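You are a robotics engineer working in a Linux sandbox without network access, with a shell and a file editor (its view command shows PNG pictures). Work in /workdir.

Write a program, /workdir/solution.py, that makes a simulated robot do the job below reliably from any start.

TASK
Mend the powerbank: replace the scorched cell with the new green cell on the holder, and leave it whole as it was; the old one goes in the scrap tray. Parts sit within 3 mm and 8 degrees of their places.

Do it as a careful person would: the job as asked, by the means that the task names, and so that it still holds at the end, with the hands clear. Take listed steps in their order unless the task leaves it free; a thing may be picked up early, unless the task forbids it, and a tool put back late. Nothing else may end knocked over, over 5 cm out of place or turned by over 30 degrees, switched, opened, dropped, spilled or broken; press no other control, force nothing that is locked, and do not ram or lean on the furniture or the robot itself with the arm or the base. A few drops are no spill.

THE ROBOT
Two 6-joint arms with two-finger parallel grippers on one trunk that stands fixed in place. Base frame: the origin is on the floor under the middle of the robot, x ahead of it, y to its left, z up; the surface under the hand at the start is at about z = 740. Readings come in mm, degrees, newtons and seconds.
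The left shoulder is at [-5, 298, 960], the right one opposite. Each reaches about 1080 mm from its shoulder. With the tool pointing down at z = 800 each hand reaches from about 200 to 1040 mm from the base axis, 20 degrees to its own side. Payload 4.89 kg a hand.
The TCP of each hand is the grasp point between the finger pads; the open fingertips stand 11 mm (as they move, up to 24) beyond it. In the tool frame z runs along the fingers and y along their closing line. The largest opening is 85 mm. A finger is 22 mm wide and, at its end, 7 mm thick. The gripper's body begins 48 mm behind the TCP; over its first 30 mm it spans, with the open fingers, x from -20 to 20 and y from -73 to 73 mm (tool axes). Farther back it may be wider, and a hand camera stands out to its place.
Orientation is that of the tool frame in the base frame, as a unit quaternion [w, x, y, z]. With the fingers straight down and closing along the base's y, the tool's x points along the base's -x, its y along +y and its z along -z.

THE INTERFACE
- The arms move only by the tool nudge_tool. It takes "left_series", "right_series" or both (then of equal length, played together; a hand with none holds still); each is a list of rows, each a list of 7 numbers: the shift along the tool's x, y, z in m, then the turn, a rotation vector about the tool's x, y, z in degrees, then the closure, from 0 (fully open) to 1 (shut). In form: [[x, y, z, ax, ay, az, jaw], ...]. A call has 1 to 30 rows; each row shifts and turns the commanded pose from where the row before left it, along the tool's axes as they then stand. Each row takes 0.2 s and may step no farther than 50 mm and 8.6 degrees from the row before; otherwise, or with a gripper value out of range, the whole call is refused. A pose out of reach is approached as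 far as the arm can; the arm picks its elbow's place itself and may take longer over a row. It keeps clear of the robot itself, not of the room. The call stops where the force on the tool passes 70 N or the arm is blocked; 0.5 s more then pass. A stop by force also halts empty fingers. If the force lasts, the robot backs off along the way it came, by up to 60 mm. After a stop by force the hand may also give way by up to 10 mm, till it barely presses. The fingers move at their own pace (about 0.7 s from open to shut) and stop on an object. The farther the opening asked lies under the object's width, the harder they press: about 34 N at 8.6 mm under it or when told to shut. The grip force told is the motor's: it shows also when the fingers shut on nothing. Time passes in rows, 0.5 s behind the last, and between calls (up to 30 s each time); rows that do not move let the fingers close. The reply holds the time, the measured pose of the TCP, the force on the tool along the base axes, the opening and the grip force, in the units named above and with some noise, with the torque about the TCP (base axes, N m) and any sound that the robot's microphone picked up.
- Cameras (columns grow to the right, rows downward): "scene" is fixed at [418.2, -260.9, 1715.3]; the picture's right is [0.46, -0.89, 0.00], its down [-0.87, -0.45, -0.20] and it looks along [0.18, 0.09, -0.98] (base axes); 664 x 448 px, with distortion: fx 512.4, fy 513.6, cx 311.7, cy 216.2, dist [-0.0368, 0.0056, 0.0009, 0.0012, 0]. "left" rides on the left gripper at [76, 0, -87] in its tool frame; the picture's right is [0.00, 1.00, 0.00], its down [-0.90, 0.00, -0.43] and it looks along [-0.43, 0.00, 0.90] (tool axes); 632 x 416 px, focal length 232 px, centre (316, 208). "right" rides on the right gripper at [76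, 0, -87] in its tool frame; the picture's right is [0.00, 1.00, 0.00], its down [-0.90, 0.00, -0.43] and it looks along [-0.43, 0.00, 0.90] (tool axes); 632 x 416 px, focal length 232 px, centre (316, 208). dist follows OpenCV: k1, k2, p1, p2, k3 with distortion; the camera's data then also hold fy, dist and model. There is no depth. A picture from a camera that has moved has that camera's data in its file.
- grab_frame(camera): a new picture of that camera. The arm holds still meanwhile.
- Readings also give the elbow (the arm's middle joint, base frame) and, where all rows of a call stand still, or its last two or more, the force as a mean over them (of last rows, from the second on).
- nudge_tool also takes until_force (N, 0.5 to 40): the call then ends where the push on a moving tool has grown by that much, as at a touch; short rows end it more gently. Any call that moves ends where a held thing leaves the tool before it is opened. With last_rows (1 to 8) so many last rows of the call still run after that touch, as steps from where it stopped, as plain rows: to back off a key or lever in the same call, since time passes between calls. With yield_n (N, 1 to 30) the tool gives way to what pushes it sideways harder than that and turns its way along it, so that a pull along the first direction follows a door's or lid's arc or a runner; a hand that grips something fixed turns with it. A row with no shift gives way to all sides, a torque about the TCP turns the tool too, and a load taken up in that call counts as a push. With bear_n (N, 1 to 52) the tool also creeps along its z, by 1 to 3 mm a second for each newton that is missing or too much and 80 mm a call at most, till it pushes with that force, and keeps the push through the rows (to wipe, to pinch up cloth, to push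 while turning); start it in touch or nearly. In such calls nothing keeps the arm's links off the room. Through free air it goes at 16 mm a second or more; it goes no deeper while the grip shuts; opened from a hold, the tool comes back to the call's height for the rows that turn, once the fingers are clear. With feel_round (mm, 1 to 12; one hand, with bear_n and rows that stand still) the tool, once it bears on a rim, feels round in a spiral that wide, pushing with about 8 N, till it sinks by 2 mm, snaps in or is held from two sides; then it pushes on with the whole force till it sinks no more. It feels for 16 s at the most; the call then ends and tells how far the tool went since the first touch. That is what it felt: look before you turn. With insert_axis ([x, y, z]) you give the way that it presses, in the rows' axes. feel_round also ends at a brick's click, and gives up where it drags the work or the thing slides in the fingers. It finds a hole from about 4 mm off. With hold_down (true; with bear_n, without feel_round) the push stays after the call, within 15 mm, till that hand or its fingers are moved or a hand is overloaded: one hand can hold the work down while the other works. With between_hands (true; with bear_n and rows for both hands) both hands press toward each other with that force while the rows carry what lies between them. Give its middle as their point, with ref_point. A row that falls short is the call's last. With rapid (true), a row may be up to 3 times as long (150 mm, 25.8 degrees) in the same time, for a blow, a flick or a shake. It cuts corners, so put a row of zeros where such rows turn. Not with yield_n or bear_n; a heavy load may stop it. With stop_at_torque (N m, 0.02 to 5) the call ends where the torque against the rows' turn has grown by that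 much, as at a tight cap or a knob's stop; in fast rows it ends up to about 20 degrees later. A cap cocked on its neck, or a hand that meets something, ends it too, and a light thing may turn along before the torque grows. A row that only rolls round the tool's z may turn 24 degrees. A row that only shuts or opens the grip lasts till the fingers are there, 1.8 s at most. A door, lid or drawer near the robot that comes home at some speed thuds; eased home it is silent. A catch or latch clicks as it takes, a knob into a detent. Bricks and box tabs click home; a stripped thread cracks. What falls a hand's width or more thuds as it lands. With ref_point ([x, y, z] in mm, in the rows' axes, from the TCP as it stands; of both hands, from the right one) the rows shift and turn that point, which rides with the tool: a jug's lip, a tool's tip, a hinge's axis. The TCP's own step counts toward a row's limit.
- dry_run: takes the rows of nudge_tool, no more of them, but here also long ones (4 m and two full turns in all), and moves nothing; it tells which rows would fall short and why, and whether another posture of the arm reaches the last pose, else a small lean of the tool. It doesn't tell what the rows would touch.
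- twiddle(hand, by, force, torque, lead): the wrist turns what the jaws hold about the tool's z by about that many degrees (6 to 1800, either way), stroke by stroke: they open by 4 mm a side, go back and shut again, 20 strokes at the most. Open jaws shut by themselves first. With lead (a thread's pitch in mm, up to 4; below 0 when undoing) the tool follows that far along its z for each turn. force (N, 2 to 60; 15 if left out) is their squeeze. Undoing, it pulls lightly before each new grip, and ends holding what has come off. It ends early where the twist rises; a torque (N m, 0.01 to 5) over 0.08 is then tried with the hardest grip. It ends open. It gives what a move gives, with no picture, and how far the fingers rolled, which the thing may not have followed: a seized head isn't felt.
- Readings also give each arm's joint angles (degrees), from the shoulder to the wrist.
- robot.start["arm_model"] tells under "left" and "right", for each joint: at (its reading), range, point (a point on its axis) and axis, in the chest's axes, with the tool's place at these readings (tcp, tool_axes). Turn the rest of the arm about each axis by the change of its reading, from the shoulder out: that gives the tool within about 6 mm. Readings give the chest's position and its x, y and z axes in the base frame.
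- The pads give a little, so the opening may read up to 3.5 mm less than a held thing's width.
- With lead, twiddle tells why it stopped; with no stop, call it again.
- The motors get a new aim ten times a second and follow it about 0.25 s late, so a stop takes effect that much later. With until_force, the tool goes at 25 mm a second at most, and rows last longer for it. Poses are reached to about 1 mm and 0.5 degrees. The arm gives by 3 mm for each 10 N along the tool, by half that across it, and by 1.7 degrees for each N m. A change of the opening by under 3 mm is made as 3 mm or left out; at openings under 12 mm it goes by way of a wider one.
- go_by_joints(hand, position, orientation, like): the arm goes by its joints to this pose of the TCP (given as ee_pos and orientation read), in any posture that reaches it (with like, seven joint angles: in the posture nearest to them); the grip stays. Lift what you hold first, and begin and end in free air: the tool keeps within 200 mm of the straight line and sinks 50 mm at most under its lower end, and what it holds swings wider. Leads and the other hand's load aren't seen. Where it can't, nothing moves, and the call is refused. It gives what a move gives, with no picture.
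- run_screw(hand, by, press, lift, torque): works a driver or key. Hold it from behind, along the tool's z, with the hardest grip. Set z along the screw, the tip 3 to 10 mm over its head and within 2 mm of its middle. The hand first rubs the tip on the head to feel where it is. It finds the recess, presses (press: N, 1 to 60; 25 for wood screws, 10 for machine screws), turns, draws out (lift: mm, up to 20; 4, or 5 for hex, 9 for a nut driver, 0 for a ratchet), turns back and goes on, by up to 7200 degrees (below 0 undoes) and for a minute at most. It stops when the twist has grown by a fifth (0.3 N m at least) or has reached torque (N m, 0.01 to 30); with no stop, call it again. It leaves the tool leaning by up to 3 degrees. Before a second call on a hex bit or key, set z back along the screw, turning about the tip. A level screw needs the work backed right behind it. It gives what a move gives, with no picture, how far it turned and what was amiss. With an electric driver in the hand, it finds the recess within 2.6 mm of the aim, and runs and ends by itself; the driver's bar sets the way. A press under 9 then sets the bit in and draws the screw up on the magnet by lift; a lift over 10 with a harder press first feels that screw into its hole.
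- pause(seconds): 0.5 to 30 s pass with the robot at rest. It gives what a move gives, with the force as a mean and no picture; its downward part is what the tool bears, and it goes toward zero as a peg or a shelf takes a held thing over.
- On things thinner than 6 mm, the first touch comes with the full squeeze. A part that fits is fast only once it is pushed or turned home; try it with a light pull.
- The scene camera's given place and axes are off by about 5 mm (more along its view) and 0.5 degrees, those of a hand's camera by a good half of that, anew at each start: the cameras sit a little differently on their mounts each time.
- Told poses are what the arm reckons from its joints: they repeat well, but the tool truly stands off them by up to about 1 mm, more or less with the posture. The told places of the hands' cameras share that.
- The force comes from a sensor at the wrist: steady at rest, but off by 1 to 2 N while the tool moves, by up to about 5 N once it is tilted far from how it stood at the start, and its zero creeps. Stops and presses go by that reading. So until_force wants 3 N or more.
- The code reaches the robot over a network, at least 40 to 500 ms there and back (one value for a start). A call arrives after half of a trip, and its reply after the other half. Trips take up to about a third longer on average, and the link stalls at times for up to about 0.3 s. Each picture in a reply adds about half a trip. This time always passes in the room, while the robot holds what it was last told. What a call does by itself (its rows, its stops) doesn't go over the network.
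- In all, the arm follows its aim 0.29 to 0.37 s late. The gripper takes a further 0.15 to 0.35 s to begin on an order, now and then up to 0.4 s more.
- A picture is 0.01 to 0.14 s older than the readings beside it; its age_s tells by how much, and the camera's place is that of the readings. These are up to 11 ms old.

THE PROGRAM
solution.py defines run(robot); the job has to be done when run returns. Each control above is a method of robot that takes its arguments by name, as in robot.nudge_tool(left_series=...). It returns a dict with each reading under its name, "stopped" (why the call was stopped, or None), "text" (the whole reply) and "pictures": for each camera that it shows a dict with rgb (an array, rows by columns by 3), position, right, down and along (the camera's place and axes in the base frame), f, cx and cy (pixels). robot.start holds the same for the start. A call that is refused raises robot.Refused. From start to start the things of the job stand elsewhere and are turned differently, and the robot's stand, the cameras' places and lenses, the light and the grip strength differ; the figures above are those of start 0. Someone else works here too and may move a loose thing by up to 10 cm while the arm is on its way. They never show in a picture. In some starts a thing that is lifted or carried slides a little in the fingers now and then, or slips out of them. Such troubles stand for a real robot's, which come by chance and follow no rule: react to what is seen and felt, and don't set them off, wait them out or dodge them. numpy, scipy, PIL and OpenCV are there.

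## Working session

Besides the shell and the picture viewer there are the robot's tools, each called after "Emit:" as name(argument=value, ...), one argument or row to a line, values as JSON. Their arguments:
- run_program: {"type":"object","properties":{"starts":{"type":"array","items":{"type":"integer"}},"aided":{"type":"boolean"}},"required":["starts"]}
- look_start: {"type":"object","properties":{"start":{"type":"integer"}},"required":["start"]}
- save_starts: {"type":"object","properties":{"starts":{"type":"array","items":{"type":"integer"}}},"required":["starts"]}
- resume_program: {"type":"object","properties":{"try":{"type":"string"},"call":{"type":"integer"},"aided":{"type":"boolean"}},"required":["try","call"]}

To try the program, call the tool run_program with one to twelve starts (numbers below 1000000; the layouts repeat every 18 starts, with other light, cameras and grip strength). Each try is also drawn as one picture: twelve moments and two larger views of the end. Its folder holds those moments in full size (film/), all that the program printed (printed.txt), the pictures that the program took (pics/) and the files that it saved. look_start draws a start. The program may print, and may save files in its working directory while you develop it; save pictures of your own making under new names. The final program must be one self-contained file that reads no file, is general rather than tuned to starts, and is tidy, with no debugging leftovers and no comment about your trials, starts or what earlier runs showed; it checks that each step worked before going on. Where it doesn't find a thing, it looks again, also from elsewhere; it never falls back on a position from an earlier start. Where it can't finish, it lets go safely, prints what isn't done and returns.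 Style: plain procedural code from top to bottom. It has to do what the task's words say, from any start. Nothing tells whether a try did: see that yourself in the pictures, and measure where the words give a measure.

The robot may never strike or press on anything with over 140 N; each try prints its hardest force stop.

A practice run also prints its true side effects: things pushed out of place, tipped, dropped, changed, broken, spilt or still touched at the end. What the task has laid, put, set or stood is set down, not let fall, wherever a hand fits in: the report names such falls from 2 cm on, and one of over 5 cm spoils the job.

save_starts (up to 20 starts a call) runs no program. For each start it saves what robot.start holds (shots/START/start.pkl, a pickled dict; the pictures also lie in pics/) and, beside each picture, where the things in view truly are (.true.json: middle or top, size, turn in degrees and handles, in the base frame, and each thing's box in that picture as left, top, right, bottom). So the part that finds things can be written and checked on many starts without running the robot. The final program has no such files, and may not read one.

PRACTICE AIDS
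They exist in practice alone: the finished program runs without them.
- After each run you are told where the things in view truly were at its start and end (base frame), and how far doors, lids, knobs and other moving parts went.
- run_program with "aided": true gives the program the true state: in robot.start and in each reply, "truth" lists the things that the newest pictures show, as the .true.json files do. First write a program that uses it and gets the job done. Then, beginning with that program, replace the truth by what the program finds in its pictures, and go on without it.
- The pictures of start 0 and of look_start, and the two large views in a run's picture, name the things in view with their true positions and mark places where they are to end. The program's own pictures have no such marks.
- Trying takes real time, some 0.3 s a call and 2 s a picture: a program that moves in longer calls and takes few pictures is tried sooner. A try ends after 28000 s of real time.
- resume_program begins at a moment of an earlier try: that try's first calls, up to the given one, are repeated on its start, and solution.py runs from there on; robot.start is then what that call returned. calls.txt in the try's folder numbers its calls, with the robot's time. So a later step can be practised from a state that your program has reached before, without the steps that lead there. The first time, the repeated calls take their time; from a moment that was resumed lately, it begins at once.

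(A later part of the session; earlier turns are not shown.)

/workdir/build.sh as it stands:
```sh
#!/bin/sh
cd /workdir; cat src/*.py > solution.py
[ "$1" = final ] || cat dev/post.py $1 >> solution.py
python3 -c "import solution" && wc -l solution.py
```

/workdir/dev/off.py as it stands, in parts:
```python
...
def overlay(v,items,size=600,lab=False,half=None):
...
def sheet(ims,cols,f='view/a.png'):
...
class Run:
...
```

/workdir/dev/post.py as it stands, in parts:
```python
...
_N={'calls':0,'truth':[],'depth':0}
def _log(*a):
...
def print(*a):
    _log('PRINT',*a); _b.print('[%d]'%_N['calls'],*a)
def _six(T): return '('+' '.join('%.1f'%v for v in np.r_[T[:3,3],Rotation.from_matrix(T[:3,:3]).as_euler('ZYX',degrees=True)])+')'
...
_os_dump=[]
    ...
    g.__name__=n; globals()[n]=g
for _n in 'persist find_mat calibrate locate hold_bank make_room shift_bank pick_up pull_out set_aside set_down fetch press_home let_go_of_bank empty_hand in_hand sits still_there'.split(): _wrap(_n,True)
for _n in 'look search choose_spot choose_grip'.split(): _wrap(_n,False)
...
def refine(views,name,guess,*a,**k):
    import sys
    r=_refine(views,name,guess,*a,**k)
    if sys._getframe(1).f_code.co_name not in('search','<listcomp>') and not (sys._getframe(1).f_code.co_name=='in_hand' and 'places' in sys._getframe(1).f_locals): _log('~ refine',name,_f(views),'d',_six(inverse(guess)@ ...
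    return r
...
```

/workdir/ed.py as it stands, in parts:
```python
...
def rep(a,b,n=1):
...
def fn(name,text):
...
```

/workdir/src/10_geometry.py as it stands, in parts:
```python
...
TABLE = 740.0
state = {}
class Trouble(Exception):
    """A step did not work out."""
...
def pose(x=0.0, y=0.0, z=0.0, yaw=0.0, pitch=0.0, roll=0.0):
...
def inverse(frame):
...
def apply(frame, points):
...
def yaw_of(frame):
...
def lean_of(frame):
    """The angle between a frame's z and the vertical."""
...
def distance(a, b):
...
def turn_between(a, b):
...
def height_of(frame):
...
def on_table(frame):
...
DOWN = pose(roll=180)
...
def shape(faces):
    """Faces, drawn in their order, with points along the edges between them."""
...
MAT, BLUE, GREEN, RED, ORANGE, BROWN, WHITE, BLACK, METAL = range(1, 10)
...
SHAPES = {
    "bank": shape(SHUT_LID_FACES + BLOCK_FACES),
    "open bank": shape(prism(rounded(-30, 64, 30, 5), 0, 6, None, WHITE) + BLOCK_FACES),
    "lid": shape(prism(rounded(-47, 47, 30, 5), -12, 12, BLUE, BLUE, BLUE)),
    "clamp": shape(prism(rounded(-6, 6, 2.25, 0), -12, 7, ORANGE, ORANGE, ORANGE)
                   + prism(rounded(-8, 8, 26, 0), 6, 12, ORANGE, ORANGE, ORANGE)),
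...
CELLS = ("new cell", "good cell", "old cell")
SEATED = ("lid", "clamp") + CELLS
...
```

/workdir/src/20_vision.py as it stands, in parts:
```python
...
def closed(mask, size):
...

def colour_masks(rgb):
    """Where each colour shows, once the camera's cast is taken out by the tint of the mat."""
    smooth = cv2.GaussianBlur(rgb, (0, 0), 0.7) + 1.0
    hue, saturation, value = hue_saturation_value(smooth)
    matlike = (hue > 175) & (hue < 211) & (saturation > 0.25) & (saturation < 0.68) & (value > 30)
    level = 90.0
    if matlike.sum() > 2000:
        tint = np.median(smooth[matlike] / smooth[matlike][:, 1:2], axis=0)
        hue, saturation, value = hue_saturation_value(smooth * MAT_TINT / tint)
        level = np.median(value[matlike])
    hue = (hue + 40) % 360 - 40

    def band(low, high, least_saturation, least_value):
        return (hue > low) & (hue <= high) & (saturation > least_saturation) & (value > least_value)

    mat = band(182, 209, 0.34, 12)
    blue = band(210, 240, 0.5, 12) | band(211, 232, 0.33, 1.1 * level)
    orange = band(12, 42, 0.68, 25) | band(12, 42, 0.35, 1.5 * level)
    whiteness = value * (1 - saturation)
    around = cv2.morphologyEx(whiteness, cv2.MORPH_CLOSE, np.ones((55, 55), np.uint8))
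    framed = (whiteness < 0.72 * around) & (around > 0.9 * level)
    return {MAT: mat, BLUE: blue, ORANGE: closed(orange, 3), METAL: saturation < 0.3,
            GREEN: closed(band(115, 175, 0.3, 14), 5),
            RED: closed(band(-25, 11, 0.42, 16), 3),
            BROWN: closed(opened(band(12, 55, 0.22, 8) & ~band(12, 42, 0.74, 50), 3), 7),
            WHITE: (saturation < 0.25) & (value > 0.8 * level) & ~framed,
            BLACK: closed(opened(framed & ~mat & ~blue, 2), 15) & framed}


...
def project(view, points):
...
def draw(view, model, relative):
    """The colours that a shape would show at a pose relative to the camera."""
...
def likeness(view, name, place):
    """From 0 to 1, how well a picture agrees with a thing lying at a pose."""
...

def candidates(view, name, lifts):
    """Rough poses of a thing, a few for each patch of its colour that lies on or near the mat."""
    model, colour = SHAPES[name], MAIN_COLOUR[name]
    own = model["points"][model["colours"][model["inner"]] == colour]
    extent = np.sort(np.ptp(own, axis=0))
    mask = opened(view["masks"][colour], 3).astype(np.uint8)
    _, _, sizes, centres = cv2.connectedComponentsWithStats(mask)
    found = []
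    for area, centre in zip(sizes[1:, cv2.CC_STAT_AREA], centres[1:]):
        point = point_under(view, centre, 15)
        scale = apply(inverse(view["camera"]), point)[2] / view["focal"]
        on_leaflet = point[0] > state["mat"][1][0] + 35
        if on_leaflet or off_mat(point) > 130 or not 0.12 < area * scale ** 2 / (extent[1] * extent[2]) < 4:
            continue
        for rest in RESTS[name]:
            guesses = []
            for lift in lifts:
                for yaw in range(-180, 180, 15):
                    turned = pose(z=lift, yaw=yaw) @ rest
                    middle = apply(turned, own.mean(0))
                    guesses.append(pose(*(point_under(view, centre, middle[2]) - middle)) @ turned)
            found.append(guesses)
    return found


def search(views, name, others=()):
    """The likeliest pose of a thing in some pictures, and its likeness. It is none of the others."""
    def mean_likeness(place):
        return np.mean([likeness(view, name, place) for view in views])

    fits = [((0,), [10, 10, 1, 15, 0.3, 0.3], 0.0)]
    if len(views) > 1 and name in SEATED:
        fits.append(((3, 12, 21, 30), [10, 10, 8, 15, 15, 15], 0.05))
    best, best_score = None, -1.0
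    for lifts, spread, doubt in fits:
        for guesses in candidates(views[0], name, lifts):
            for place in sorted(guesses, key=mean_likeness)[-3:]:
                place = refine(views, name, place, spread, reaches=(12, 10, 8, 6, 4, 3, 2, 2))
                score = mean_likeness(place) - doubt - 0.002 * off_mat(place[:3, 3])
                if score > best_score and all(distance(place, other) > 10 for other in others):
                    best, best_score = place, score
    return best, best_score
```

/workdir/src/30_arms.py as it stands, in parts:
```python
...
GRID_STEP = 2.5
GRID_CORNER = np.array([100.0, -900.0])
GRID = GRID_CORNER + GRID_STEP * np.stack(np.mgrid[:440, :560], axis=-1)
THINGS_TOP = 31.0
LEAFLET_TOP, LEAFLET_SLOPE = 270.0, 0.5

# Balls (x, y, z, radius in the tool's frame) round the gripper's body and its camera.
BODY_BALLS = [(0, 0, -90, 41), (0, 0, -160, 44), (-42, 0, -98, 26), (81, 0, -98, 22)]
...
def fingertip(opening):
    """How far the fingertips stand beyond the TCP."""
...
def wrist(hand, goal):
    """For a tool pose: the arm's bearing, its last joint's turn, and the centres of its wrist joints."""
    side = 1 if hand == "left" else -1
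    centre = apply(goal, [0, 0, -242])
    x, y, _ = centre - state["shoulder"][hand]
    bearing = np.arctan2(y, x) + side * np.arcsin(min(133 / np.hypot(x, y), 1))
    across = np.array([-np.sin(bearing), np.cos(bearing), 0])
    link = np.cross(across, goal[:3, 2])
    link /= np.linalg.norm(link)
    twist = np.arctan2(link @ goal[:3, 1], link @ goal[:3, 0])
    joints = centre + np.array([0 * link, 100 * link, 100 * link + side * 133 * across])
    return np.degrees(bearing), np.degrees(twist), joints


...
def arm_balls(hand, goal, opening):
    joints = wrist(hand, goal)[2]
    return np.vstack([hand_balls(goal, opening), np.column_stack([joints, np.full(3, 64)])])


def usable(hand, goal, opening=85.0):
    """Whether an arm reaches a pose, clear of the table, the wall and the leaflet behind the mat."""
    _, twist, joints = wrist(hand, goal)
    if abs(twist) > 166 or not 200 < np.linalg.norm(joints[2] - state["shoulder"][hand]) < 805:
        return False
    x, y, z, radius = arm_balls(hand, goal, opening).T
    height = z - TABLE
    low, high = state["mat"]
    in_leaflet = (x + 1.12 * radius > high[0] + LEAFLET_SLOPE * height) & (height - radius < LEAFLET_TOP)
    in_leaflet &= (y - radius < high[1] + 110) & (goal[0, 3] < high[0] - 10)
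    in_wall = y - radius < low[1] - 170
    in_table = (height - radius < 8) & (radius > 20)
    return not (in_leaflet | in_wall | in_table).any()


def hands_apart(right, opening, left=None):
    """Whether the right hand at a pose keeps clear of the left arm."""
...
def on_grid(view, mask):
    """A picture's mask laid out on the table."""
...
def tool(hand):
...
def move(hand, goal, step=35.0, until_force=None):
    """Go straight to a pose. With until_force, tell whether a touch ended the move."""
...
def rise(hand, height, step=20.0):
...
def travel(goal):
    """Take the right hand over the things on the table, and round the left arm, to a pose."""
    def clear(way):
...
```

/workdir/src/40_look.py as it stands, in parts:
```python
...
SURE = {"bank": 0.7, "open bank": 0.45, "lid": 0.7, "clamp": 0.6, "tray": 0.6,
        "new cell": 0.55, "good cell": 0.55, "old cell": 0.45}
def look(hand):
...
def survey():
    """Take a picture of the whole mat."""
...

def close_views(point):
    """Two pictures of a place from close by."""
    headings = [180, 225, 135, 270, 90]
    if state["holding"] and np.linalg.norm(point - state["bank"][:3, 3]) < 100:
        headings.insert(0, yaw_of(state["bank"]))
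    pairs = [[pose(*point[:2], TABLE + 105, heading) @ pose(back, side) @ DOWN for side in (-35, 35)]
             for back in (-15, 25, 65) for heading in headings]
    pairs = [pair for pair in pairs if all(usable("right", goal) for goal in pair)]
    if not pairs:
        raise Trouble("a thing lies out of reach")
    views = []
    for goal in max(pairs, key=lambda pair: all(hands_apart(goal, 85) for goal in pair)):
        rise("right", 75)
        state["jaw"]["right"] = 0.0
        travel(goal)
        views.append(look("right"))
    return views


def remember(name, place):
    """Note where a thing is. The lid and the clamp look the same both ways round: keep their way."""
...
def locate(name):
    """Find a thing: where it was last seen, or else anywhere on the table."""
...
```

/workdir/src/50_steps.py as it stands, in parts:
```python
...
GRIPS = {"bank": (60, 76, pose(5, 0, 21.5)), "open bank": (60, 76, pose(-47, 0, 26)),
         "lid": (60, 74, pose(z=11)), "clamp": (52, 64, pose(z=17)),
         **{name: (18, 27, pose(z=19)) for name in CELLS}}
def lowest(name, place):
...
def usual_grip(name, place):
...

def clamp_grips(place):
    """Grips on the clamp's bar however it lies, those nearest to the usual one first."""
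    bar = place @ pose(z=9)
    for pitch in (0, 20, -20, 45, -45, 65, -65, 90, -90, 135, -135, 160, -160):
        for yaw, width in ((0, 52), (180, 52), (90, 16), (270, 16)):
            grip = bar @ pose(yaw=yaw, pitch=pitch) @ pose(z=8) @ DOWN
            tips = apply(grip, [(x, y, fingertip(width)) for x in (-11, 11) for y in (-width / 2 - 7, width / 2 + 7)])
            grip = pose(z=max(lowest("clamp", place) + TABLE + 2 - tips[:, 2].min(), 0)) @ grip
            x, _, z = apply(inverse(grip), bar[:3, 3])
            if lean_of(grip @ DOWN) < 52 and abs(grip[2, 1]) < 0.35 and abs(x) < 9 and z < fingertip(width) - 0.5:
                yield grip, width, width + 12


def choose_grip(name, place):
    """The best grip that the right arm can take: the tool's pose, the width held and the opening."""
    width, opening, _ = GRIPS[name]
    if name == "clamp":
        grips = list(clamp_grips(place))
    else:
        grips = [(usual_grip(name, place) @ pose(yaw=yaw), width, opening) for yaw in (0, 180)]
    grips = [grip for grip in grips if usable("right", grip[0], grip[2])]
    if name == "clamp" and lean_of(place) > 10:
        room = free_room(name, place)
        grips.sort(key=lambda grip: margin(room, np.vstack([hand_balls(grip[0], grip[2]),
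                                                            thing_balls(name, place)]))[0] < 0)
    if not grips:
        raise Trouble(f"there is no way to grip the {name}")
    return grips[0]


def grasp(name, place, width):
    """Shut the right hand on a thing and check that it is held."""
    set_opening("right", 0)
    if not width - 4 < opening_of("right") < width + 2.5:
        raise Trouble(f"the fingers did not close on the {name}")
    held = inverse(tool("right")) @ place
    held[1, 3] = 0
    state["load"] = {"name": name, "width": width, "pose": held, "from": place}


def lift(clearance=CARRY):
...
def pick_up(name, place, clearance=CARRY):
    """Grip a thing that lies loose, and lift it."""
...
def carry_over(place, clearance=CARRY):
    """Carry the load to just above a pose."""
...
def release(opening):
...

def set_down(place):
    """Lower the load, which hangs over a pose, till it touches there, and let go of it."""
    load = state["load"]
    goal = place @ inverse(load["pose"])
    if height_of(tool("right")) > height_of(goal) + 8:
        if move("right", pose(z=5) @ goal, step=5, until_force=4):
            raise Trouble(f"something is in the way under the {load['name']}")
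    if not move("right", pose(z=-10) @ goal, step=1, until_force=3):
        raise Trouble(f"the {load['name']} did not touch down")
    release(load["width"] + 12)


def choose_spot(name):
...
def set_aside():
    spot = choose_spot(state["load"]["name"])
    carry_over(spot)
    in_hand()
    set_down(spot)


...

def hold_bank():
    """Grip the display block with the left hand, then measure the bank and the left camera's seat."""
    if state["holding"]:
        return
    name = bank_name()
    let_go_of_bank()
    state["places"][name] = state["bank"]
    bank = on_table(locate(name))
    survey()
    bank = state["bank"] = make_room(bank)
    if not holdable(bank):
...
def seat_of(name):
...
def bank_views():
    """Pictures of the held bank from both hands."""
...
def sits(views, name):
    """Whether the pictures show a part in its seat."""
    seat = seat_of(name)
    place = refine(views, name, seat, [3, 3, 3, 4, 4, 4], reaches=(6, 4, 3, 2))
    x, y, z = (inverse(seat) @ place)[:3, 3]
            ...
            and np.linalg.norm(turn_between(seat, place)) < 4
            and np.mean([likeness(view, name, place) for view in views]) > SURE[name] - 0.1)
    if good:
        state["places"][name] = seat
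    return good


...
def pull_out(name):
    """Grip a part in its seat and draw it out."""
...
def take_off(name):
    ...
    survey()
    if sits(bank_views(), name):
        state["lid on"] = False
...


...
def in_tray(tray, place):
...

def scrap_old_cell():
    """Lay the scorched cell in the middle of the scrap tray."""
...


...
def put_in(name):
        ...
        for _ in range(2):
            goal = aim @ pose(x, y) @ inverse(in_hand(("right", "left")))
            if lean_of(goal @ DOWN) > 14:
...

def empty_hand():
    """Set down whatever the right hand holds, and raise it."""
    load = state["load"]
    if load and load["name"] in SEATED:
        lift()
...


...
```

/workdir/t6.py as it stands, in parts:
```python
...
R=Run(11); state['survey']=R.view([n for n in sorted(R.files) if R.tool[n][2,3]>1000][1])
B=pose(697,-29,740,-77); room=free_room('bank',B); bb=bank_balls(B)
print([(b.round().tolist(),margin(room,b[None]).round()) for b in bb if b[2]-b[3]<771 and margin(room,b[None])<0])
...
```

View /workdir/view/a.png

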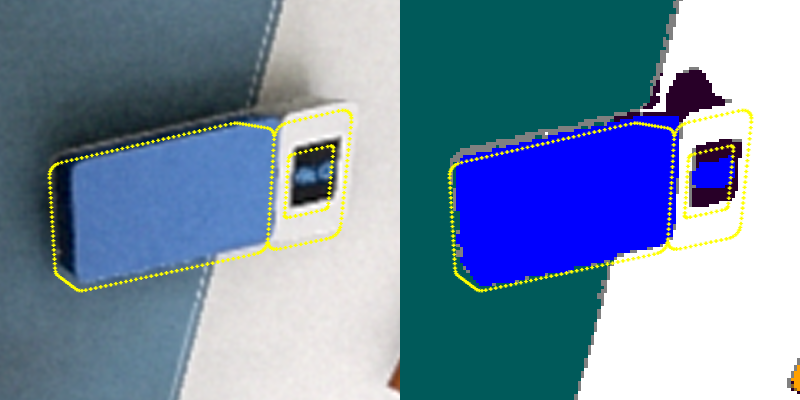

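```bash
cd /workdir && python3 - <<'EOF'
from ed import *
rep('100 * link + side * 133 * across','100 * link + side * 127 * across')
rep('np.full(3, 64)','np.full(3, 62)')
rep('in_wall = y - radius < low[1] - 170','in_wall = y - radius < low[1] - WALL_GAP')
rep('LEAFLET_TOP, LEAFLET_SLOPE = 270.0, 0.5\n','LEAFLET_TOP, LEAFLET_SLOPE = 270.0, 0.5\nWALL_GAP = 88.0\n')
fn('free_room','''
def footprint(name, place):
    cells = (apply(place, SHAPES[name]["corners"])[:, :2] - GRID_CORNER) / GRID_STEP
    return hull_mask(GRID.shape[:2], cells[:, ::-1])


def free_room(name, place):
    """For each place on the table, how far off the nearest thing is, leaving one thing out."""
    view = state["survey"]
    own = hull_mask(view["rgb"].shape[:2], project(view, apply(place, SHAPES[name]["corners"])))
    own = ndimage.binary_dilation(own, iterations=6)
    low, high = state["mat"]
    rim = ((GRID < low + 10) | (GRID > high - 10)).any(-1)
    free = closed(on_grid(view, view["masks"][MAT] | own) | (on_grid(view, view["masks"][WHITE]) & rim), 5)
    for other, there in state["places"].items():
        if other in SEATED and other != name and distance(there, state["bank"]) > 40:
            free &= ~footprint(other, there)
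    if name != "bank":
        free &= ~footprint("bank", state["bank"])
    return ndimage.distance_transform_edt(free) * GRID_STEP
''')
rep('''def colour_masks(''','''def hull_mask(size, places):
    hull = cv2.convexHull(np.round(places).astype(np.int32))
    return cv2.fillConvexPoly(np.zeros(size, np.uint8), hull, 1) > 0


def colour_masks(''')
fn('close_views','''
def close_views(point):
    """Two pictures of a place from close by."""
    headings = [180, 225, 135, 270, 90]
    if state["holding"] and np.linalg.norm(point - state["bank"][:3, 3]) < 100:
        headings.insert(0, yaw_of(state["bank"]))
    pairs = [[pose(point[0], point[1] + left, TABLE + 105, heading) @ pose(back, side) @ DOWN for side in (-35, 35)]
             for heading in headings for left in (0, 30, 60, -40, 90, 130) for back in (-15, 15, 45)]
    pairs = [pair for pair in pairs
             if all(usable("right", goal) and -50 < apply(inverse(goal), point)[0] < 50 for goal in pair)]
    if not pairs:
        return []
    views = []
    for goal in max(pairs, key=lambda pair: all(hands_apart(goal, 85) for goal in pair)):
        rise("right", 75)
        state["jaw"]["right"] = 0.0
        travel(goal)
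        views.append(look("right"))
    return views
''')
rep('for guesses in candidates(views[0], name, lifts):','for guesses in candidates(views[0], name, lifts) if views else []:')
fn('in_hand','''
def in_hand():
    """Measure, with the cameras of both hands, how the load sits in the right hand's fingers."""
    load = state["load"]
    name, held = load["name"], tool("right") @ load["pose"]
    views = [look("right"), look("left")]
    guesses = [held @ pose(x, 0, z, pitch=pitch) for x in (0, -8, 8) for z in (0, -6) for pitch in (0, -15, 15)]
    places = [refine(views, name, guess, [6, 1, 6, 1.5, 10, 1.5], reaches=(12, 8, 5, 3, 2, 2)) for guess in guesses]
    scores = np.array([mean_likeness(views, name, place) for place in places])
    place = places[0 if scores[0] > scores.max() - 0.04 else np.argmax(scores)]
    load["pose"] = inverse(tool("right")) @ place
    if name in CELLS:
        load["pose"] = load["pose"] @ pose(roll=turn_between(place, held)[0])
    return load["pose"]
''')
rep('in_hand(("right", "left"))','in_hand()')
rep('''    def mean_likeness(place):
        return np.mean([likeness(view, name, place) for view in views])

''','')
rep('sorted(guesses, key=mean_likeness)','sorted(guesses, key=lambda guess: mean_likeness(views, name, guess))')
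rep('score = mean_likeness(place)','score = mean_likeness(views, name, place)')
rep('np.mean([likeness(view, name, place) for view in views]) > SURE','mean_likeness(views, name, place) > SURE')
rep('''def candidates(''','''def mean_likeness(views, name, place):
    return np.mean([likeness(view, name, place) for view in views])


def candidates(''')
rep('''    carry_over(spot)
    in_hand()
''','''    carry_over(spot)
''')
fn('set_down','''
def set_down(place):
    """Lower the load, which hangs over a pose, till it touches there, and let go of it."""
    load = state["load"]
    goal = place @ inverse(load["pose"])
    touched = height_of(tool("right")) > height_of(goal) + 10 and move("right", pose(z=7) @ goal, step=5, until_force=4)
    if not touched and not move("right", pose(z=-10) @ goal, step=1, until_force=3):
        raise Trouble(f"the {load['name']} did not touch down")
    if height_of(tool("right")) > height_of(goal) + 12:
        raise Trouble(f"something is in the way under the {load['name']}")
    release(load["width"] + 12)
''')
fn('clamp_grips','''
def over_ground(grip, width, ground):
    """A grip raised as far as it takes for the fingertips to clear what the thing lies on."""
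    tips = apply(grip, [(x, y, fingertip(width)) for x in (-11, 11) for y in (-width / 2 - 9, width / 2 + 9)])
    return pose(z=max(TABLE + ground + 1.5 - tips[:, 2].min(), 0)) @ grip


def clamp_grips(place):
    """Grips on the clamp's bar however it lies, those nearest to the usual one first."""
    bar = place @ pose(z=9)
    for pitch in (0, 20, -20, 45, -45, 65, -65, 90, -90, 135, -135, 160, -160):
        for yaw, width in ((0, 52), (180, 52), (90, 16), (270, 16)):
            grip = over_ground(bar @ pose(yaw=yaw, pitch=pitch) @ pose(z=8) @ DOWN, width, lowest("clamp", place))
            x, _, z = apply(inverse(grip), bar[:3, 3])
            if lean_of(grip @ DOWN) < 52 and abs(grip[2, 1]) < 0.35 and abs(x) < 9 and z < fingertip(width) - 0.5:
                yield grip, width, width + 12


def leaning_grips(name, place):
    """The usual grip from either side, then the same with the hand leaning more and more."""
    width, opening, _ = GRIPS[name]
    leans = [(0, 0), (10, 0), (-10, 0), (20, 0), (-20, 0), (32, 0), (-32, 0)]
    if name in CELLS:
        leans += [(pitch, roll) for roll in (9, -9, 17, -17) for pitch in (0, 12, -12)]
    for pitch, roll in leans:
        for yaw in (0, 180):
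            grip = usual_grip(name, place @ pose(yaw=yaw, pitch=pitch, roll=roll))
            yield over_ground(grip, width, lowest(name, place)), width, opening
''')
rep('''    width, opening, _ = GRIPS[name]
    if name == "clamp":
        grips = list(clamp_grips(place))
    else:
        grips = [(usual_grip(name, place) @ pose(yaw=yaw), width, opening) for yaw in (0, 180)]
''','''    grips = clamp_grips(place) if name == "clamp" else leaning_grips(name, place)
''')
rep('''    held[1, 3] = 0
''','''    held[1, 3] = 0
    if name in CELLS:
        held = held @ pose(roll=np.degrees(np.arctan2(held[2, 1], -held[2, 2])))
''')
fn('scrap_old_cell','''
def tray_below(tray):
    """Whether the tray still lies at its pose, judged by what the hand and its load leave in view."""
    view = look("right")
    drawn = draw(view, SHAPES["tray"], inverse(view["camera"]) @ tray) > 0
    red, mat = view["masks"][RED], view["masks"][MAT]
    patches, _ = ndimage.label(red)
    beyond = np.isin(patches, patches[drawn & red]) & ~drawn
    return (drawn & mat).sum() + beyond.sum() < 0.2 * (drawn & red).sum()


def scrap_old_cell():
    """Lay the scorched cell in the middle of the scrap tray."""
    name = "old cell"
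    tray = on_table(locate("tray"))
    if distance(state["places"][name], seat_of(name)) < 45 and sits(bank_views(), name):
        pull_out(name)
    else:
        place = locate(name)
        if in_tray(tray, place):
            return
        pick_up(name, place)
    held = inverse(state["load"]["pose"])
    spots = [(abs(roll) + left, pose(y=left, z=12) @ tray @ pose(yaw=yaw, roll=roll))
             for left in (0, 7, 14) for roll in (0, 6, -6, 12, -12, 18, -18) for yaw in range(0, 360, 45)]
    spots = [(cost + 30 * (not hands_apart(spot @ held, 30)) - spot[:3, 0] @ state["places"][name][:3, 0], spot)
             for cost, spot in spots if usable("right", spot @ held, 30)]
    if not spots:
        raise Trouble("the tray cannot be reached")
    spot = min(spots, key=lambda option: option[0])[1]
    carry_over(spot)
    if not tray_below(tray):
        raise Trouble("the tray is no longer where it was")
    set_down(spot)
    if not in_tray(tray, locate(name)):
        raise Trouble("the scorched cell is not in the tray")
''')
rep('''    hold_bank()
    survey()
    if sits(bank_views(), name):''','''    if sits(bank_views(), name):''')
rep('''                empty_hand()
            step''','''                empty_hand()
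                if "survey" in state:
                    survey()
            step''')
EOF
python3 - <<'EOF'
p='/workdir/dev/post.py'; s=open(p).read()
s=s.replace("in_hand sits still_there'","in_hand sits still_there tray_below'")
s+='''
_ml=mean_likeness
def mean_likeness(v,n,p):
    import sys
    r=_ml(v,n,p); f=sys._getframe(1)
    if 'in_hand' in (f.f_code.co_name,f.f_back.f_code.co_name):
        _os_dump.append(r)
        if len(_os_dump)==18: _log('~ held',n,'like %.2f max %.2f'%(_os_dump[0],max(_os_dump))); _os_dump.clear()
    return r
'''
s=s.replace("and not (sys._getframe(1).f_code.co_name=='in_hand' and 'places' in sys._getframe(1).f_locals)","and sys._getframe(1).f_code.co_name!='in_hand'")
s=s.replace("_b.print('[%d]'%_N['calls'],*a)","_b.print('[%d]'%_N['calls'],str(a[0]).replace('Trying again: ','')[:70])")
open(p,'w').write(s)
EOF
./build.sh; for s in 1 2 3 4 5 6; do grep -h 'state mat' runs/011_start$s/log.txt | sed -n 3p | sed 's/.*bank//'; done
```

```text
1392 solution.py
(693.9 -29.6 740.0 -49.3 -0.0 -0.0) left(2.0 2.0 4.4 -0.3 -0.0 -0.3) right(-0.5 -0.8 -4.4 0.1 0.1 0.5)
(732.9 -214.5 740.0 -75.0 -0.0 0.0) left(0.7 -5.2 1.4 -0.0 -0.1 -0.2) right(3.2 1.5 -1.2 0.0 0.2 0.3)
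(608.5 -209.8 740.0 -91.2 -0.0 0.0) left(0.1 1.8 -3.6 -0.1 -0.0 -0.2) right(1.0 0.3 3.1 0.1 0.3 0.1)
(787.1 -144.4 740.0 -105.1 -0.0 0.0) left(-0.3 -2.1 -0.1 -0.2 0.0 -0.1) right(2.2 -1.2 0.2 -0.0 0.1 -0.1)
(534.5 -155.2 740.0 -75.6 -0.0 0.0) left(-0.1 -1.1 3.0 -0.2 -0.1 -0.1) right(-1.3 4.7 -5.3 -0.0 -0.1 0.2)
(774.2 -103.7 740.0 -71.9 -0.0 -0.0) left(1.2 -0.7 3.9 0.0 -0.0 -0.4) right(0.7 1.4 -2.2 -0.1 -0.2 0.2)
```

Emit:
run_program(
  starts=[1,2,3,4],
  aided=true,
)

```text
start 1: the program ran to its end; ended at 463 s after 283 calls; force stops 0; side effects: none; picture: runs/012_start1/film.png
truly, at the start (base frame, mm): powerbank middle [697.0, -29.0, 755.0], turned -77.0 degrees; green cell middle [630.0, -196.0, 749.0], turned 11.0 degrees; powerbank lid middle [700.0, -46.0, 758.0], turned -77.0 degrees; scrap tray top [807.0, -206.0, 743.0], turned 129.0 degrees; holder middle [638.0, -381.0, 747.0], turned -78.0 degrees; brown mailer right inner wall middle [665.0, 241.0, 741.0], turned to 0.0 degrees (shut 90.0, open 0.0); black charger box middle [655.0, 140.0, 753.0], turned -96.0 degrees; brown mailer right wall top middle [665.0, 275.0, 741.0], turned to 0.0 degrees (shut 90.0, open 0.0); brown mailer right outer wall middle [665.0, 310.0, 741.0], turned to -0.0 degrees (shut 90.0, open 0.0); brown mailer right front ear middle [576.0, 319.0, 741.0], turned to -0.0 degrees (shut 90.0, open 0.0); brown mailer right back ear middle [754.0, 319.0, 741.0], turned to -0.0 degrees (shut 90.0, open 0.0); orange cable box middle [775.0, 140.0, 749.0], turned -96.0 degrees; brown mailer middle [665.0, 440.0, 741.0], turned -90.0 degrees; brown mailer front wall middle [575.0, 440.0, 741.0], turned to 0.0 degrees (shut 90.0, open 0.0); brown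 mailer right lid wing middle [845.0, 330.0, 741.0], turned to 0.0 degrees (shut 90.0, open 0.0); brown mailer back wall middle [756.0, 440.0, 741.0], turned to -0.0 degrees (shut 90.0, open 0.0)
truly, at the end (base frame, mm): powerbank middle [696.0, -30.0, 755.0], turned -77.0 degrees; powerbank lid middle [700.0, -46.0, 758.0], turned -77.0 degrees; scorched cell middle [806.0, -206.0, 753.0], turned -50.0 degrees; scrap tray top [807.0, -206.0, 743.0], turned 129.0 degrees; scrap tray middle [807.0, -206.0, 754.0], turned -51.0 degrees; black charger box middle [655.0, 140.0, 753.0], turned -96.0 degrees; orange cable box middle [775.0, 140.0, 749.0], turned -96.0 degrees; brown mailer right front ear middle [576.0, 319.0, 741.0], turned to -0.0 degrees (shut 90.0, open 0.0); brown mailer right inner wall middle [665.0, 241.0, 741.0], turned to 0.0 degrees (shut 90.0, open 0.0); brown mailer right wall top middle [665.0, 275.0, 741.0], turned to 0.0 degrees (shut 90.0, open 0.0); brown mailer right outer wall middle [665.0, 310.0, 741.0], turned to -0.0 degrees (shut 90.0, open 0.0); brown mailer front wall middle [575.0, 440.0, 741.0], turned to 0.0 degrees (shut 90.0, open 0.0); holder middle [638.0, -381.0, 747.0], turned -78.0 degrees; brown mailer middle [665.0, 440.0, 741.0], turned -90.0 degrees; powerbank leaflet middle [1063.0, -211.0, 873.0], turned -88.0 degrees; brown mailer right back ear middle [754.0, 319.0, 741.0], turned to -0.0 degrees (shut 90.0, open 0.0)
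truly, parts that move: brown mailer right inner wall turns from 90 (shut) to 0 (open) degrees: 0 at the start, 0 to 0 on the way, 0 at the end; brown mailer right wall top turns from 90 (shut) to 0 (open) degrees: 0 at the start, 0 to 0 on the way, 0 at the end; brown mailer right outer wall turns from 90 (shut) to 0 (open) degrees: -0 at the start, -0 to -0 on the way, -0 at the end; brown mailer right front ear turns from 90 (shut) to 0 (open) degrees: -0 at the start, -0 to -0 on the way, -0 at the end; brown mailer right back ear turns from 90 (shut) to 0 (open) degrees: -0 at the start, -0 to -0 on the way, -0 at the end; brown mailer front wall turns from 90 (shut) to 0 (open) degrees: 0 at the start, 0 to 0 on the way, 0 at the end; brown mailer right lid wing turns from 90 (shut) to 0 (open) degrees: 0 at the start, 0 to 0 on the way, 0 at the end; brown mailer back wall turns from 90 (shut) to 0 (open) degrees: -0 at the start, -0 to -0 on the way, -0 at the end
[46] the bank is no longer where it was.
[249] the bank is no longer where it was.
[259] the bank is no longer where it was.
[282] The powerbank is mended.

start 2: the program ran to its end; ended at 313 s after 208 calls; force stops 0; side effects: none; picture: runs/012_start2/film.png
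truly, at the start (base frame, mm): powerbank middle [734.0, -213.0, 755.0], turned -75.0 degrees; green cell middle [652.0, -273.0, 749.0], turned 91.0 degrees; powerbank lid middle [738.0, -229.0, 758.0], turned -75.0 degrees; scrap tray top [732.0, -429.0, 743.0], turned 91.0 degrees; black charger box middle [605.0, 90.0, 753.0], turned -96.0 degrees; orange cable box middle [725.0, 90.0, 749.0], turned -96.0 degrees; brown mailer right inner wall middle [615.0, 191.0, 741.0], turned to 0.0 degrees (shut 90.0, open 0.0); holder middle [551.0, -386.0, 747.0], turned -97.0 degrees; brown mailer right wall top middle [615.0, 225.0, 741.0], turned to 0.0 degrees (shut 90.0, open 0.0); brown mailer right outer wall middle [615.0, 260.0, 741.0], turned to -0.0 degrees (shut 90.0, open 0.0); brown mailer right front ear middle [526.0, 269.0, 741.0], turned to -0.0 degrees (shut 90.0, open 0.0); brown mailer right back ear middle [704.0, 269.0, 741.0], turned to -0.0 degrees (shut 90.0, open 0.0); scrap tray middle [732.0, -429.0, 754.0], turned -89.0 degrees; brown mailer right lid wing middle [795.0, 280.0, 741.0], turned to 0.0 degrees (shut 90.0, open 0.0)
truly, at the end (base frame, mm): powerbank middle [733.0, -213.0, 755.0], turned -75.0 degrees; powerbank lid middle [738.0, -230.0, 758.0], turned -75.0 degrees; scorched cell middle [727.0, -429.0, 753.0], turned -89.0 degrees; scrap tray top [732.0, -429.0, 743.0], turned 91.0 degrees; powerbank leaflet middle [932.0, -340.0, 873.0], turned -90.0 degrees; scrap tray middle [732.0, -429.0, 754.0], turned -89.0 degrees; holder middle [551.0, -386.0, 747.0], turned -97.0 degrees; brown mailer right wall top middle [615.0, 225.0, 741.0], turned to 0.0 degrees (shut 90.0, open 0.0); brown mailer right outer wall middle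 [615.0, 260.0, 741.0], turned to -0.0 degrees (shut 90.0, open 0.0); brown mailer right inner wall middle [615.0, 191.0, 741.0], turned to 0.0 degrees (shut 90.0, open 0.0); black charger box middle [605.0, 90.0, 753.0], turned -96.0 degrees; brown mailer middle [615.0, 390.0, 741.0], turned -90.0 degrees; brown mailer right back ear middle [704.0, 269.0, 741.0], turned to -0.0 degrees (shut 90.0, open 0.0); orange cable box middle [725.0, 90.0, 749.0], turned -96.0 degrees; brown mailer back wall middle [706.0, 390.0, 741.0], turned to -0.0 degrees (shut 90.0, open 0.0); brown mailer right lid wing middle [795.0, 280.0, 741.0], turned to 0.0 degrees (shut 90.0, open 0.0)
truly, parts that move: brown mailer right inner wall turns from 90 (shut) to 0 (open) degrees: 0 at the start, 0 to 0 on the way, 0 at the end; brown mailer right wall top turns from 90 (shut) to 0 (open) degrees: 0 at the start, 0 to 0 on the way, 0 at the end; brown mailer right outer wall turns from 90 (shut) to 0 (open) degrees: -0 at the start, -0 to -0 on the way, -0 at the end; brown mailer right front ear turns from 90 (shut) to 0 (open) degrees: -0 at the start, -0 to -0 on the way, -0 at the end; brown mailer right back ear turns from 90 (shut) to 0 (open) degrees: -0 at the start, -0 to -0 on the way, -0 at the end; brown mailer right lid wing turns from 90 (shut) to 0 (open) degrees: 0 at the start, 0 to 0 on the way, 0 at the end; brown mailer front wall turns from 90 (shut) to 0 (open) degrees: 0 at the start, 0 to 0 on the way, 0 at the end; brown mailer back wall turns from 90 (shut) to 0 (open) degrees: -0 at the start, -0 to -0 on the way, -0 at the end
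[164] the right arm was stopped in row 7 (right hand): the held thing left t
[166] the lid slipped out of the fingers.
[207] The powerbank is mended.

start 3: the program ran to its end; ended at 330 s after 189 calls; force stops 0; side effects: none; picture: runs/012_start3/film.png
truly, at the start (base frame, mm): powerbank middle [608.0, -210.0, 755.0], turned -91.0 degrees; green cell middle [509.0, -304.0, 749.0], turned -107.0 degrees; powerbank lid middle [608.0, -227.0, 758.0], turned -91.0 degrees; scrap tray top [679.0, -388.0, 743.0], turned 86.0 degrees; orange cable box middle [675.0, 40.0, 749.0], turned -96.0 degrees; holder middle [501.0, -424.0, 747.0], turned -118.0 degrees; black charger box middle [555.0, 40.0, 753.0], turned -96.0 degrees; brown mailer right inner wall middle [565.0, 141.0, 741.0], turned to 0.0 degrees (shut 90.0, open 0.0); brown mailer right wall top middle [565.0, 175.0, 741.0], turned to 0.0 degrees (shut 90.0, open 0.0); scrap tray middle [679.0, -388.0, 754.0], turned -94.0 degrees; brown mailer right back ear middle [654.0, 219.0, 741.0], turned to -0.0 degrees (shut 90.0, open 0.0); brown mailer right outer wall middle [565.0, 210.0, 741.0], turned to -0.0 degrees (shut 90.0, open 0.0); brown mailer right lid wing middle [745.0, 230.0, 741.0], turned to 0.0 degrees (shut 90.0, open 0.0); brown mailer right front ear middle [476.0, 219.0, 741.0], turned to -0.0 degrees (shut 90.0, open 0.0); brown mailer back wall middle [656.0, 340.0, 741.0], turned to -0.0 degrees (shut 90.0, open 0.0); brown mailer middle [565.0, 340.0, 741.0], turned -90.0 degrees
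truly, at the end (base frame, mm): powerbank middle [609.0, -211.0, 755.0], turned -91.0 degrees; powerbank lid middle [609.0, -228.0, 758.0], turned -91.0 degrees; scorched cell middle [680.0, -389.0, 753.0], turned -93.0 degrees; scrap tray top [679.0, -388.0, 743.0], turned 86.0 degrees; scrap tray middle [679.0, -388.0, 754.0], turned -94.0 degrees; brown mailer right front ear middle [476.0, 219.0, 741.0], turned to -0.0 degrees (shut 90.0, open 0.0); holder middle [501.0, -424.0, 747.0], turned -118.0 degrees; brown mailer right outer wall middle [565.0, 210.0, 741.0], turned to -0.0 degrees (shut 90.0, open 0.0); brown mailer right wall top middle [565.0, 175.0, 741.0], turned to 0.0 degrees (shut 90.0, open 0.0); brown mailer front wall middle [475.0, 340.0, 741.0], turned to 0.0 degrees (shut 90.0, open 0.0); brown mailer right inner wall middle [565.0, 141.0, 741.0], turned to 0.0 degrees (shut 90.0, open 0.0); brown mailer middle [565.0, 340.0, 741.0], turned -90.0 degrees; brown mailer right back ear middle [654.0, 219.0, 741.0], turned to -0.0 degrees (shut 90.0, open 0.0); black charger box middle [555.0, 40.0, 753.0], turned -96.0 degrees; powerbank leaflet middle [942.0, -288.0, 873.0], turned -96.0 degrees; orange cable box middle [675.0, 40.0, 749.0], turned -96.0 degrees
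truly, parts that move: brown mailer right inner wall turns from 90 (shut) to 0 (open) degrees: 0 at the start, 0 to 0 on the way, 0 at the end; brown mailer right wall top turns from 90 (shut) to 0 (open) degrees: 0 at the start, 0 to 0 on the way, 0 at the end; brown mailer right back ear turns from 90 (shut) to 0 (open) degrees: -0 at the start, -0 to -0 on the way, -0 at the end; brown mailer right outer wall turns from 90 (shut) to 0 (open) degrees: -0 at the start, -0 to -0 on the way, -0 at the end; brown mailer right lid wing turns from 90 (shut) to 0 (open) degrees: 0 at the start, 0 to 0 on the way, 0 at the end; brown mailer right front ear turns from 90 (shut) to 0 (open) degrees: -0 at the start, -0 to -0 on the way, -0 at the end; brown mailer back wall turns from 90 (shut) to 0 (open) degrees: -0 at the start, -0 to -0 on the way, -0 at the end; brown mailer front wall turns from 90 (shut) to 0 (open) degrees: 0 at the start, 0 to 0 on the way, 0 at the end
[188] The powerbank is mended.

start 4: the program ran to its end; ended at 352 s after 248 calls; force stops 0; side effects: none; picture: runs/012_start4/film.png
truly, at the start (base frame, mm): powerbank middle [788.0, -145.0, 755.0], turned -128.0 degrees; green cell middle [625.0, -452.0, 749.0], turned -79.0 degrees; powerbank lid middle [777.0, -158.0, 758.0], turned -128.0 degrees; scrap tray top [807.0, -380.0, 743.0], turned 104.0 degrees; black charger box middle [655.0, 140.0, 753.0], turned -96.0 degrees; holder middle [611.0, -277.0, 747.0], turned -85.0 degrees; brown mailer right inner wall middle [665.0, 241.0, 741.0], turned to 0.0 degrees (shut 90.0, open 0.0); orange cable box middle [775.0, 140.0, 749.0], turned -96.0 degrees; brown mailer right wall top middle [665.0, 275.0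, 741.0], turned to 0.0 degrees (shut 90.0, open 0.0); brown mailer right front ear middle [576.0, 319.0, 741.0], turned to -0.0 degrees (shut 90.0, open 0.0); brown mailer right outer wall middle [665.0, 310.0, 741.0], turned to -0.0 degrees (shut 90.0, open 0.0); brown mailer right back ear middle [754.0, 319.0, 741.0], turned to -0.0 degrees (shut 90.0, open 0.0)
truly, at the end (base frame, mm): powerbank middle [787.0, -146.0, 755.0], turned -128.0 degrees; powerbank lid middle [777.0, -159.0, 758.0], turned -129.0 degrees; scorched cell middle [806.0, -382.0, 753.0], turned -121.0 degrees; scrap tray top [807.0, -380.0, 743.0], turned 104.0 degrees; scrap tray middle [807.0, -380.0, 754.0], turned -76.0 degrees; holder middle [611.0, -277.0, 747.0], turned -85.0 degrees; powerbank leaflet middle [1050.0, -260.0, 873.0], turned -97.0 degrees; brown mailer right front ear middle [576.0, 319.0, 741.0], turned to -0.0 degrees (shut 90.0, open 0.0); black charger box middle [655.0, 140.0, 753.0], turned -96.0 degrees; brown mailer right inner wall middle [665.0, 241.0, 741.0], turned to 0.0 degrees (shut 90.0, open 0.0); brown mailer right wall top middle [665.0, 275.0, 741.0], turned to 0.0 degrees (shut 90.0, open 0.0); brown mailer right outer wall middle [665.0, 310.0, 741.0], turned to -0.0 degrees (shut 90.0, open 0.0); orange cable box middle [775.0, 140.0, 749.0], turned -96.0 degrees; brown mailer right back ear middle [754.0, 319.0, 741.0], turned to -0.0 degrees (shut 90.0, open 0.0)
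truly, parts that move: brown mailer right inner wall turns from 90 (shut) to 0 (open) degrees: 0 at the start, 0 to 0 on the way, 0 at the end; brown mailer right wall top turns from 90 (shut) to 0 (open) degrees: 0 at the start, 0 to 0 on the way, 0 at the end; brown mailer right front ear turns from 90 (shut) to 0 (open) degrees: -0 at the start, -0 to -0 on the way, -0 at the end; brown mailer right outer wall turns from 90 (shut) to 0 (open) degrees: -0 at the start, -0 to -0 on the way, -0 at the end; brown mailer right back ear turns from 90 (shut) to 0 (open) degrees: -0 at the start, -0 to -0 on the way, -0 at the end; brown mailer front wall turns from 90 (shut) to 0 (open) degrees: 0 at the start, 0 to 0 on the way, 0 at the end; brown mailer left front ear turns from 90 (shut) to 0 (open) degrees: -0 at the start, -0 to -0 on the way, -0 at the end; brown mailer back wall turns from 90 (shut) to 0 (open) degrees: -0 at the start, -0 to -0 on the way, -0 at the end
[247] The powerbank is mended.
```

```bash
cd /workdir && ./lg.sh 12 2 160 175 pblid | cut -c1-330; grep -A1 '#164' runs/012_start2/log.txt | head -1 | cut -c90-; ./lg.sh 12 1 44 46 'pb\['; ./lg.sh 12 1 248 249 'pb\[' | head -4; cat > t5.py <<'EOF'
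exec(open('dev/off.py').read())
R=Run(12,1); v=R.view(249); T=pose(694.5,-29.6,740,-49.5)
sheet([overlay(v,[('bank',T)],450),overlay(v,[('bank',T)],450,lab=True)],2)
EOF
python3 t5.py
```

```text
#160 r (577.7 -182.9 763.6 -75.8 0.2 -0.1) F [1.9 -0.7 1.6] w 74.4 0.0
#161 r (577.6 -182.8 763.9 -75.8 -0.1 -0.1) F [2.1 -0.4 1.1] w 60.1 43.6
#162 r (577.3 -182.8 774 -75.8 -0.1 -0.1) F [0.7 0.1 0.2] w 60.1 43.7
#163 r (577.1 -182.6 803.6 -75.8 -0.1 -0.1) F [0.7 -0.2 0.9] w 60.1 43.9
#164 r (736.9 -231.1 804.4 -74.9 0.1 -0.1) F [0.6 0.1 1.6] w 60.1 41.2 the held thing left the tool; the commanded pose is now the measured one
PRINT Trying again: the right arm was the held thing left the tool; the commanded pose is now the measured one.
> empty_hand
#165 r (736.8 -231 804.5 -74.7 0.1 -0.1) F [0.6 0.1 1.4] w 60.1 40.8
> set_aside
= choose_spot lid -> (577.5 -182.5 752 -74.9 0 0.0)
#166 r (606.1 -191.2 803.5 -74.7 0 -0.2) F [1.2 0.5 0.5] w 0 35.3 the held thing left the tool; the commanded pose is now the measured one
PRINT Trying again: the lid slipped out of the fingers.
> empty_hand
#167 r (606.2 -191.3 820.3 -74.6 -0.1 -0.1) F [1.1 0.4 1.2] w 0 35.8
#168 r (657.9 -305 1049.6 180 -0.1 0.1) F [0.0 0.8 0.9] w 0 35.4
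#169 pic right pblid[613 -199 752] -113 0
> fetch lid
> locate lid
#170 r (621.1 -156 844.3 -179.9 0.1 -0.1) F [0.6 0.8 0.9] w 85.2 0.0
#171 pic right pblid[613 -199 752] -113 0
#172 r (621.2 -226.2 844.1 -179.9 0.1 -0.3) F [1.4 0.1 0.7] w 85.2 0.1
#173 pic right pblid[613 -199 752] -113 0
= search [v171,v173] lid [] -> [(612.8 -199.4 752.5 67 0 0),0.93]
> pick_up lid (612.8 -199.4 752.5 -113 0 0.0)
#174 r (612.8 -199.8 814.7 -112.8 -0.3 -0.1) F [1.3 1.0 -0.1] w 85.2 0.0
#175 pic right pblid[613 -199 752] -113 0
~ refine lid [v175] d (0 0.1 0 -0.2 0 0) like 0.92
n row 7 (right hand): the held thing left the tool; the commanded pose is now the measured one
#44 l (636.5 39.8 850.1 -50.3 -55 0.0) F [-3.2 -5.3 1.2] w 78.4 0.1
#45 l (636.8 40.7 783.3 -50.1 -55 -0.1) F [-3.0 -4.9 1.6] w 78.4 0.1
#46 pic right pb[696 -28 755] -50 0
~ refine bank [v46] d (3.8 -0.3 0 0 0 0) like 0.95
PRINT Trying again: the bank is no longer where it was.
> empty_hand
#248 r (694.2 -30.4 820.3 -49.8 0.3 0.0) F [0.3 -0.7 -0.4] w 84.9 0.0
#249 pic right pb[696 -30 755] -50 0
~ refine bank [v249] d (4.3 -0.3 0 0.2 0 0) like 0.95
PRINT Trying again: the bank is no longer where it was.<string>:3: SyntaxWarning: invalid escape sequence '\['
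<string>:3: SyntaxWarning: invalid escape sequence '\['
```

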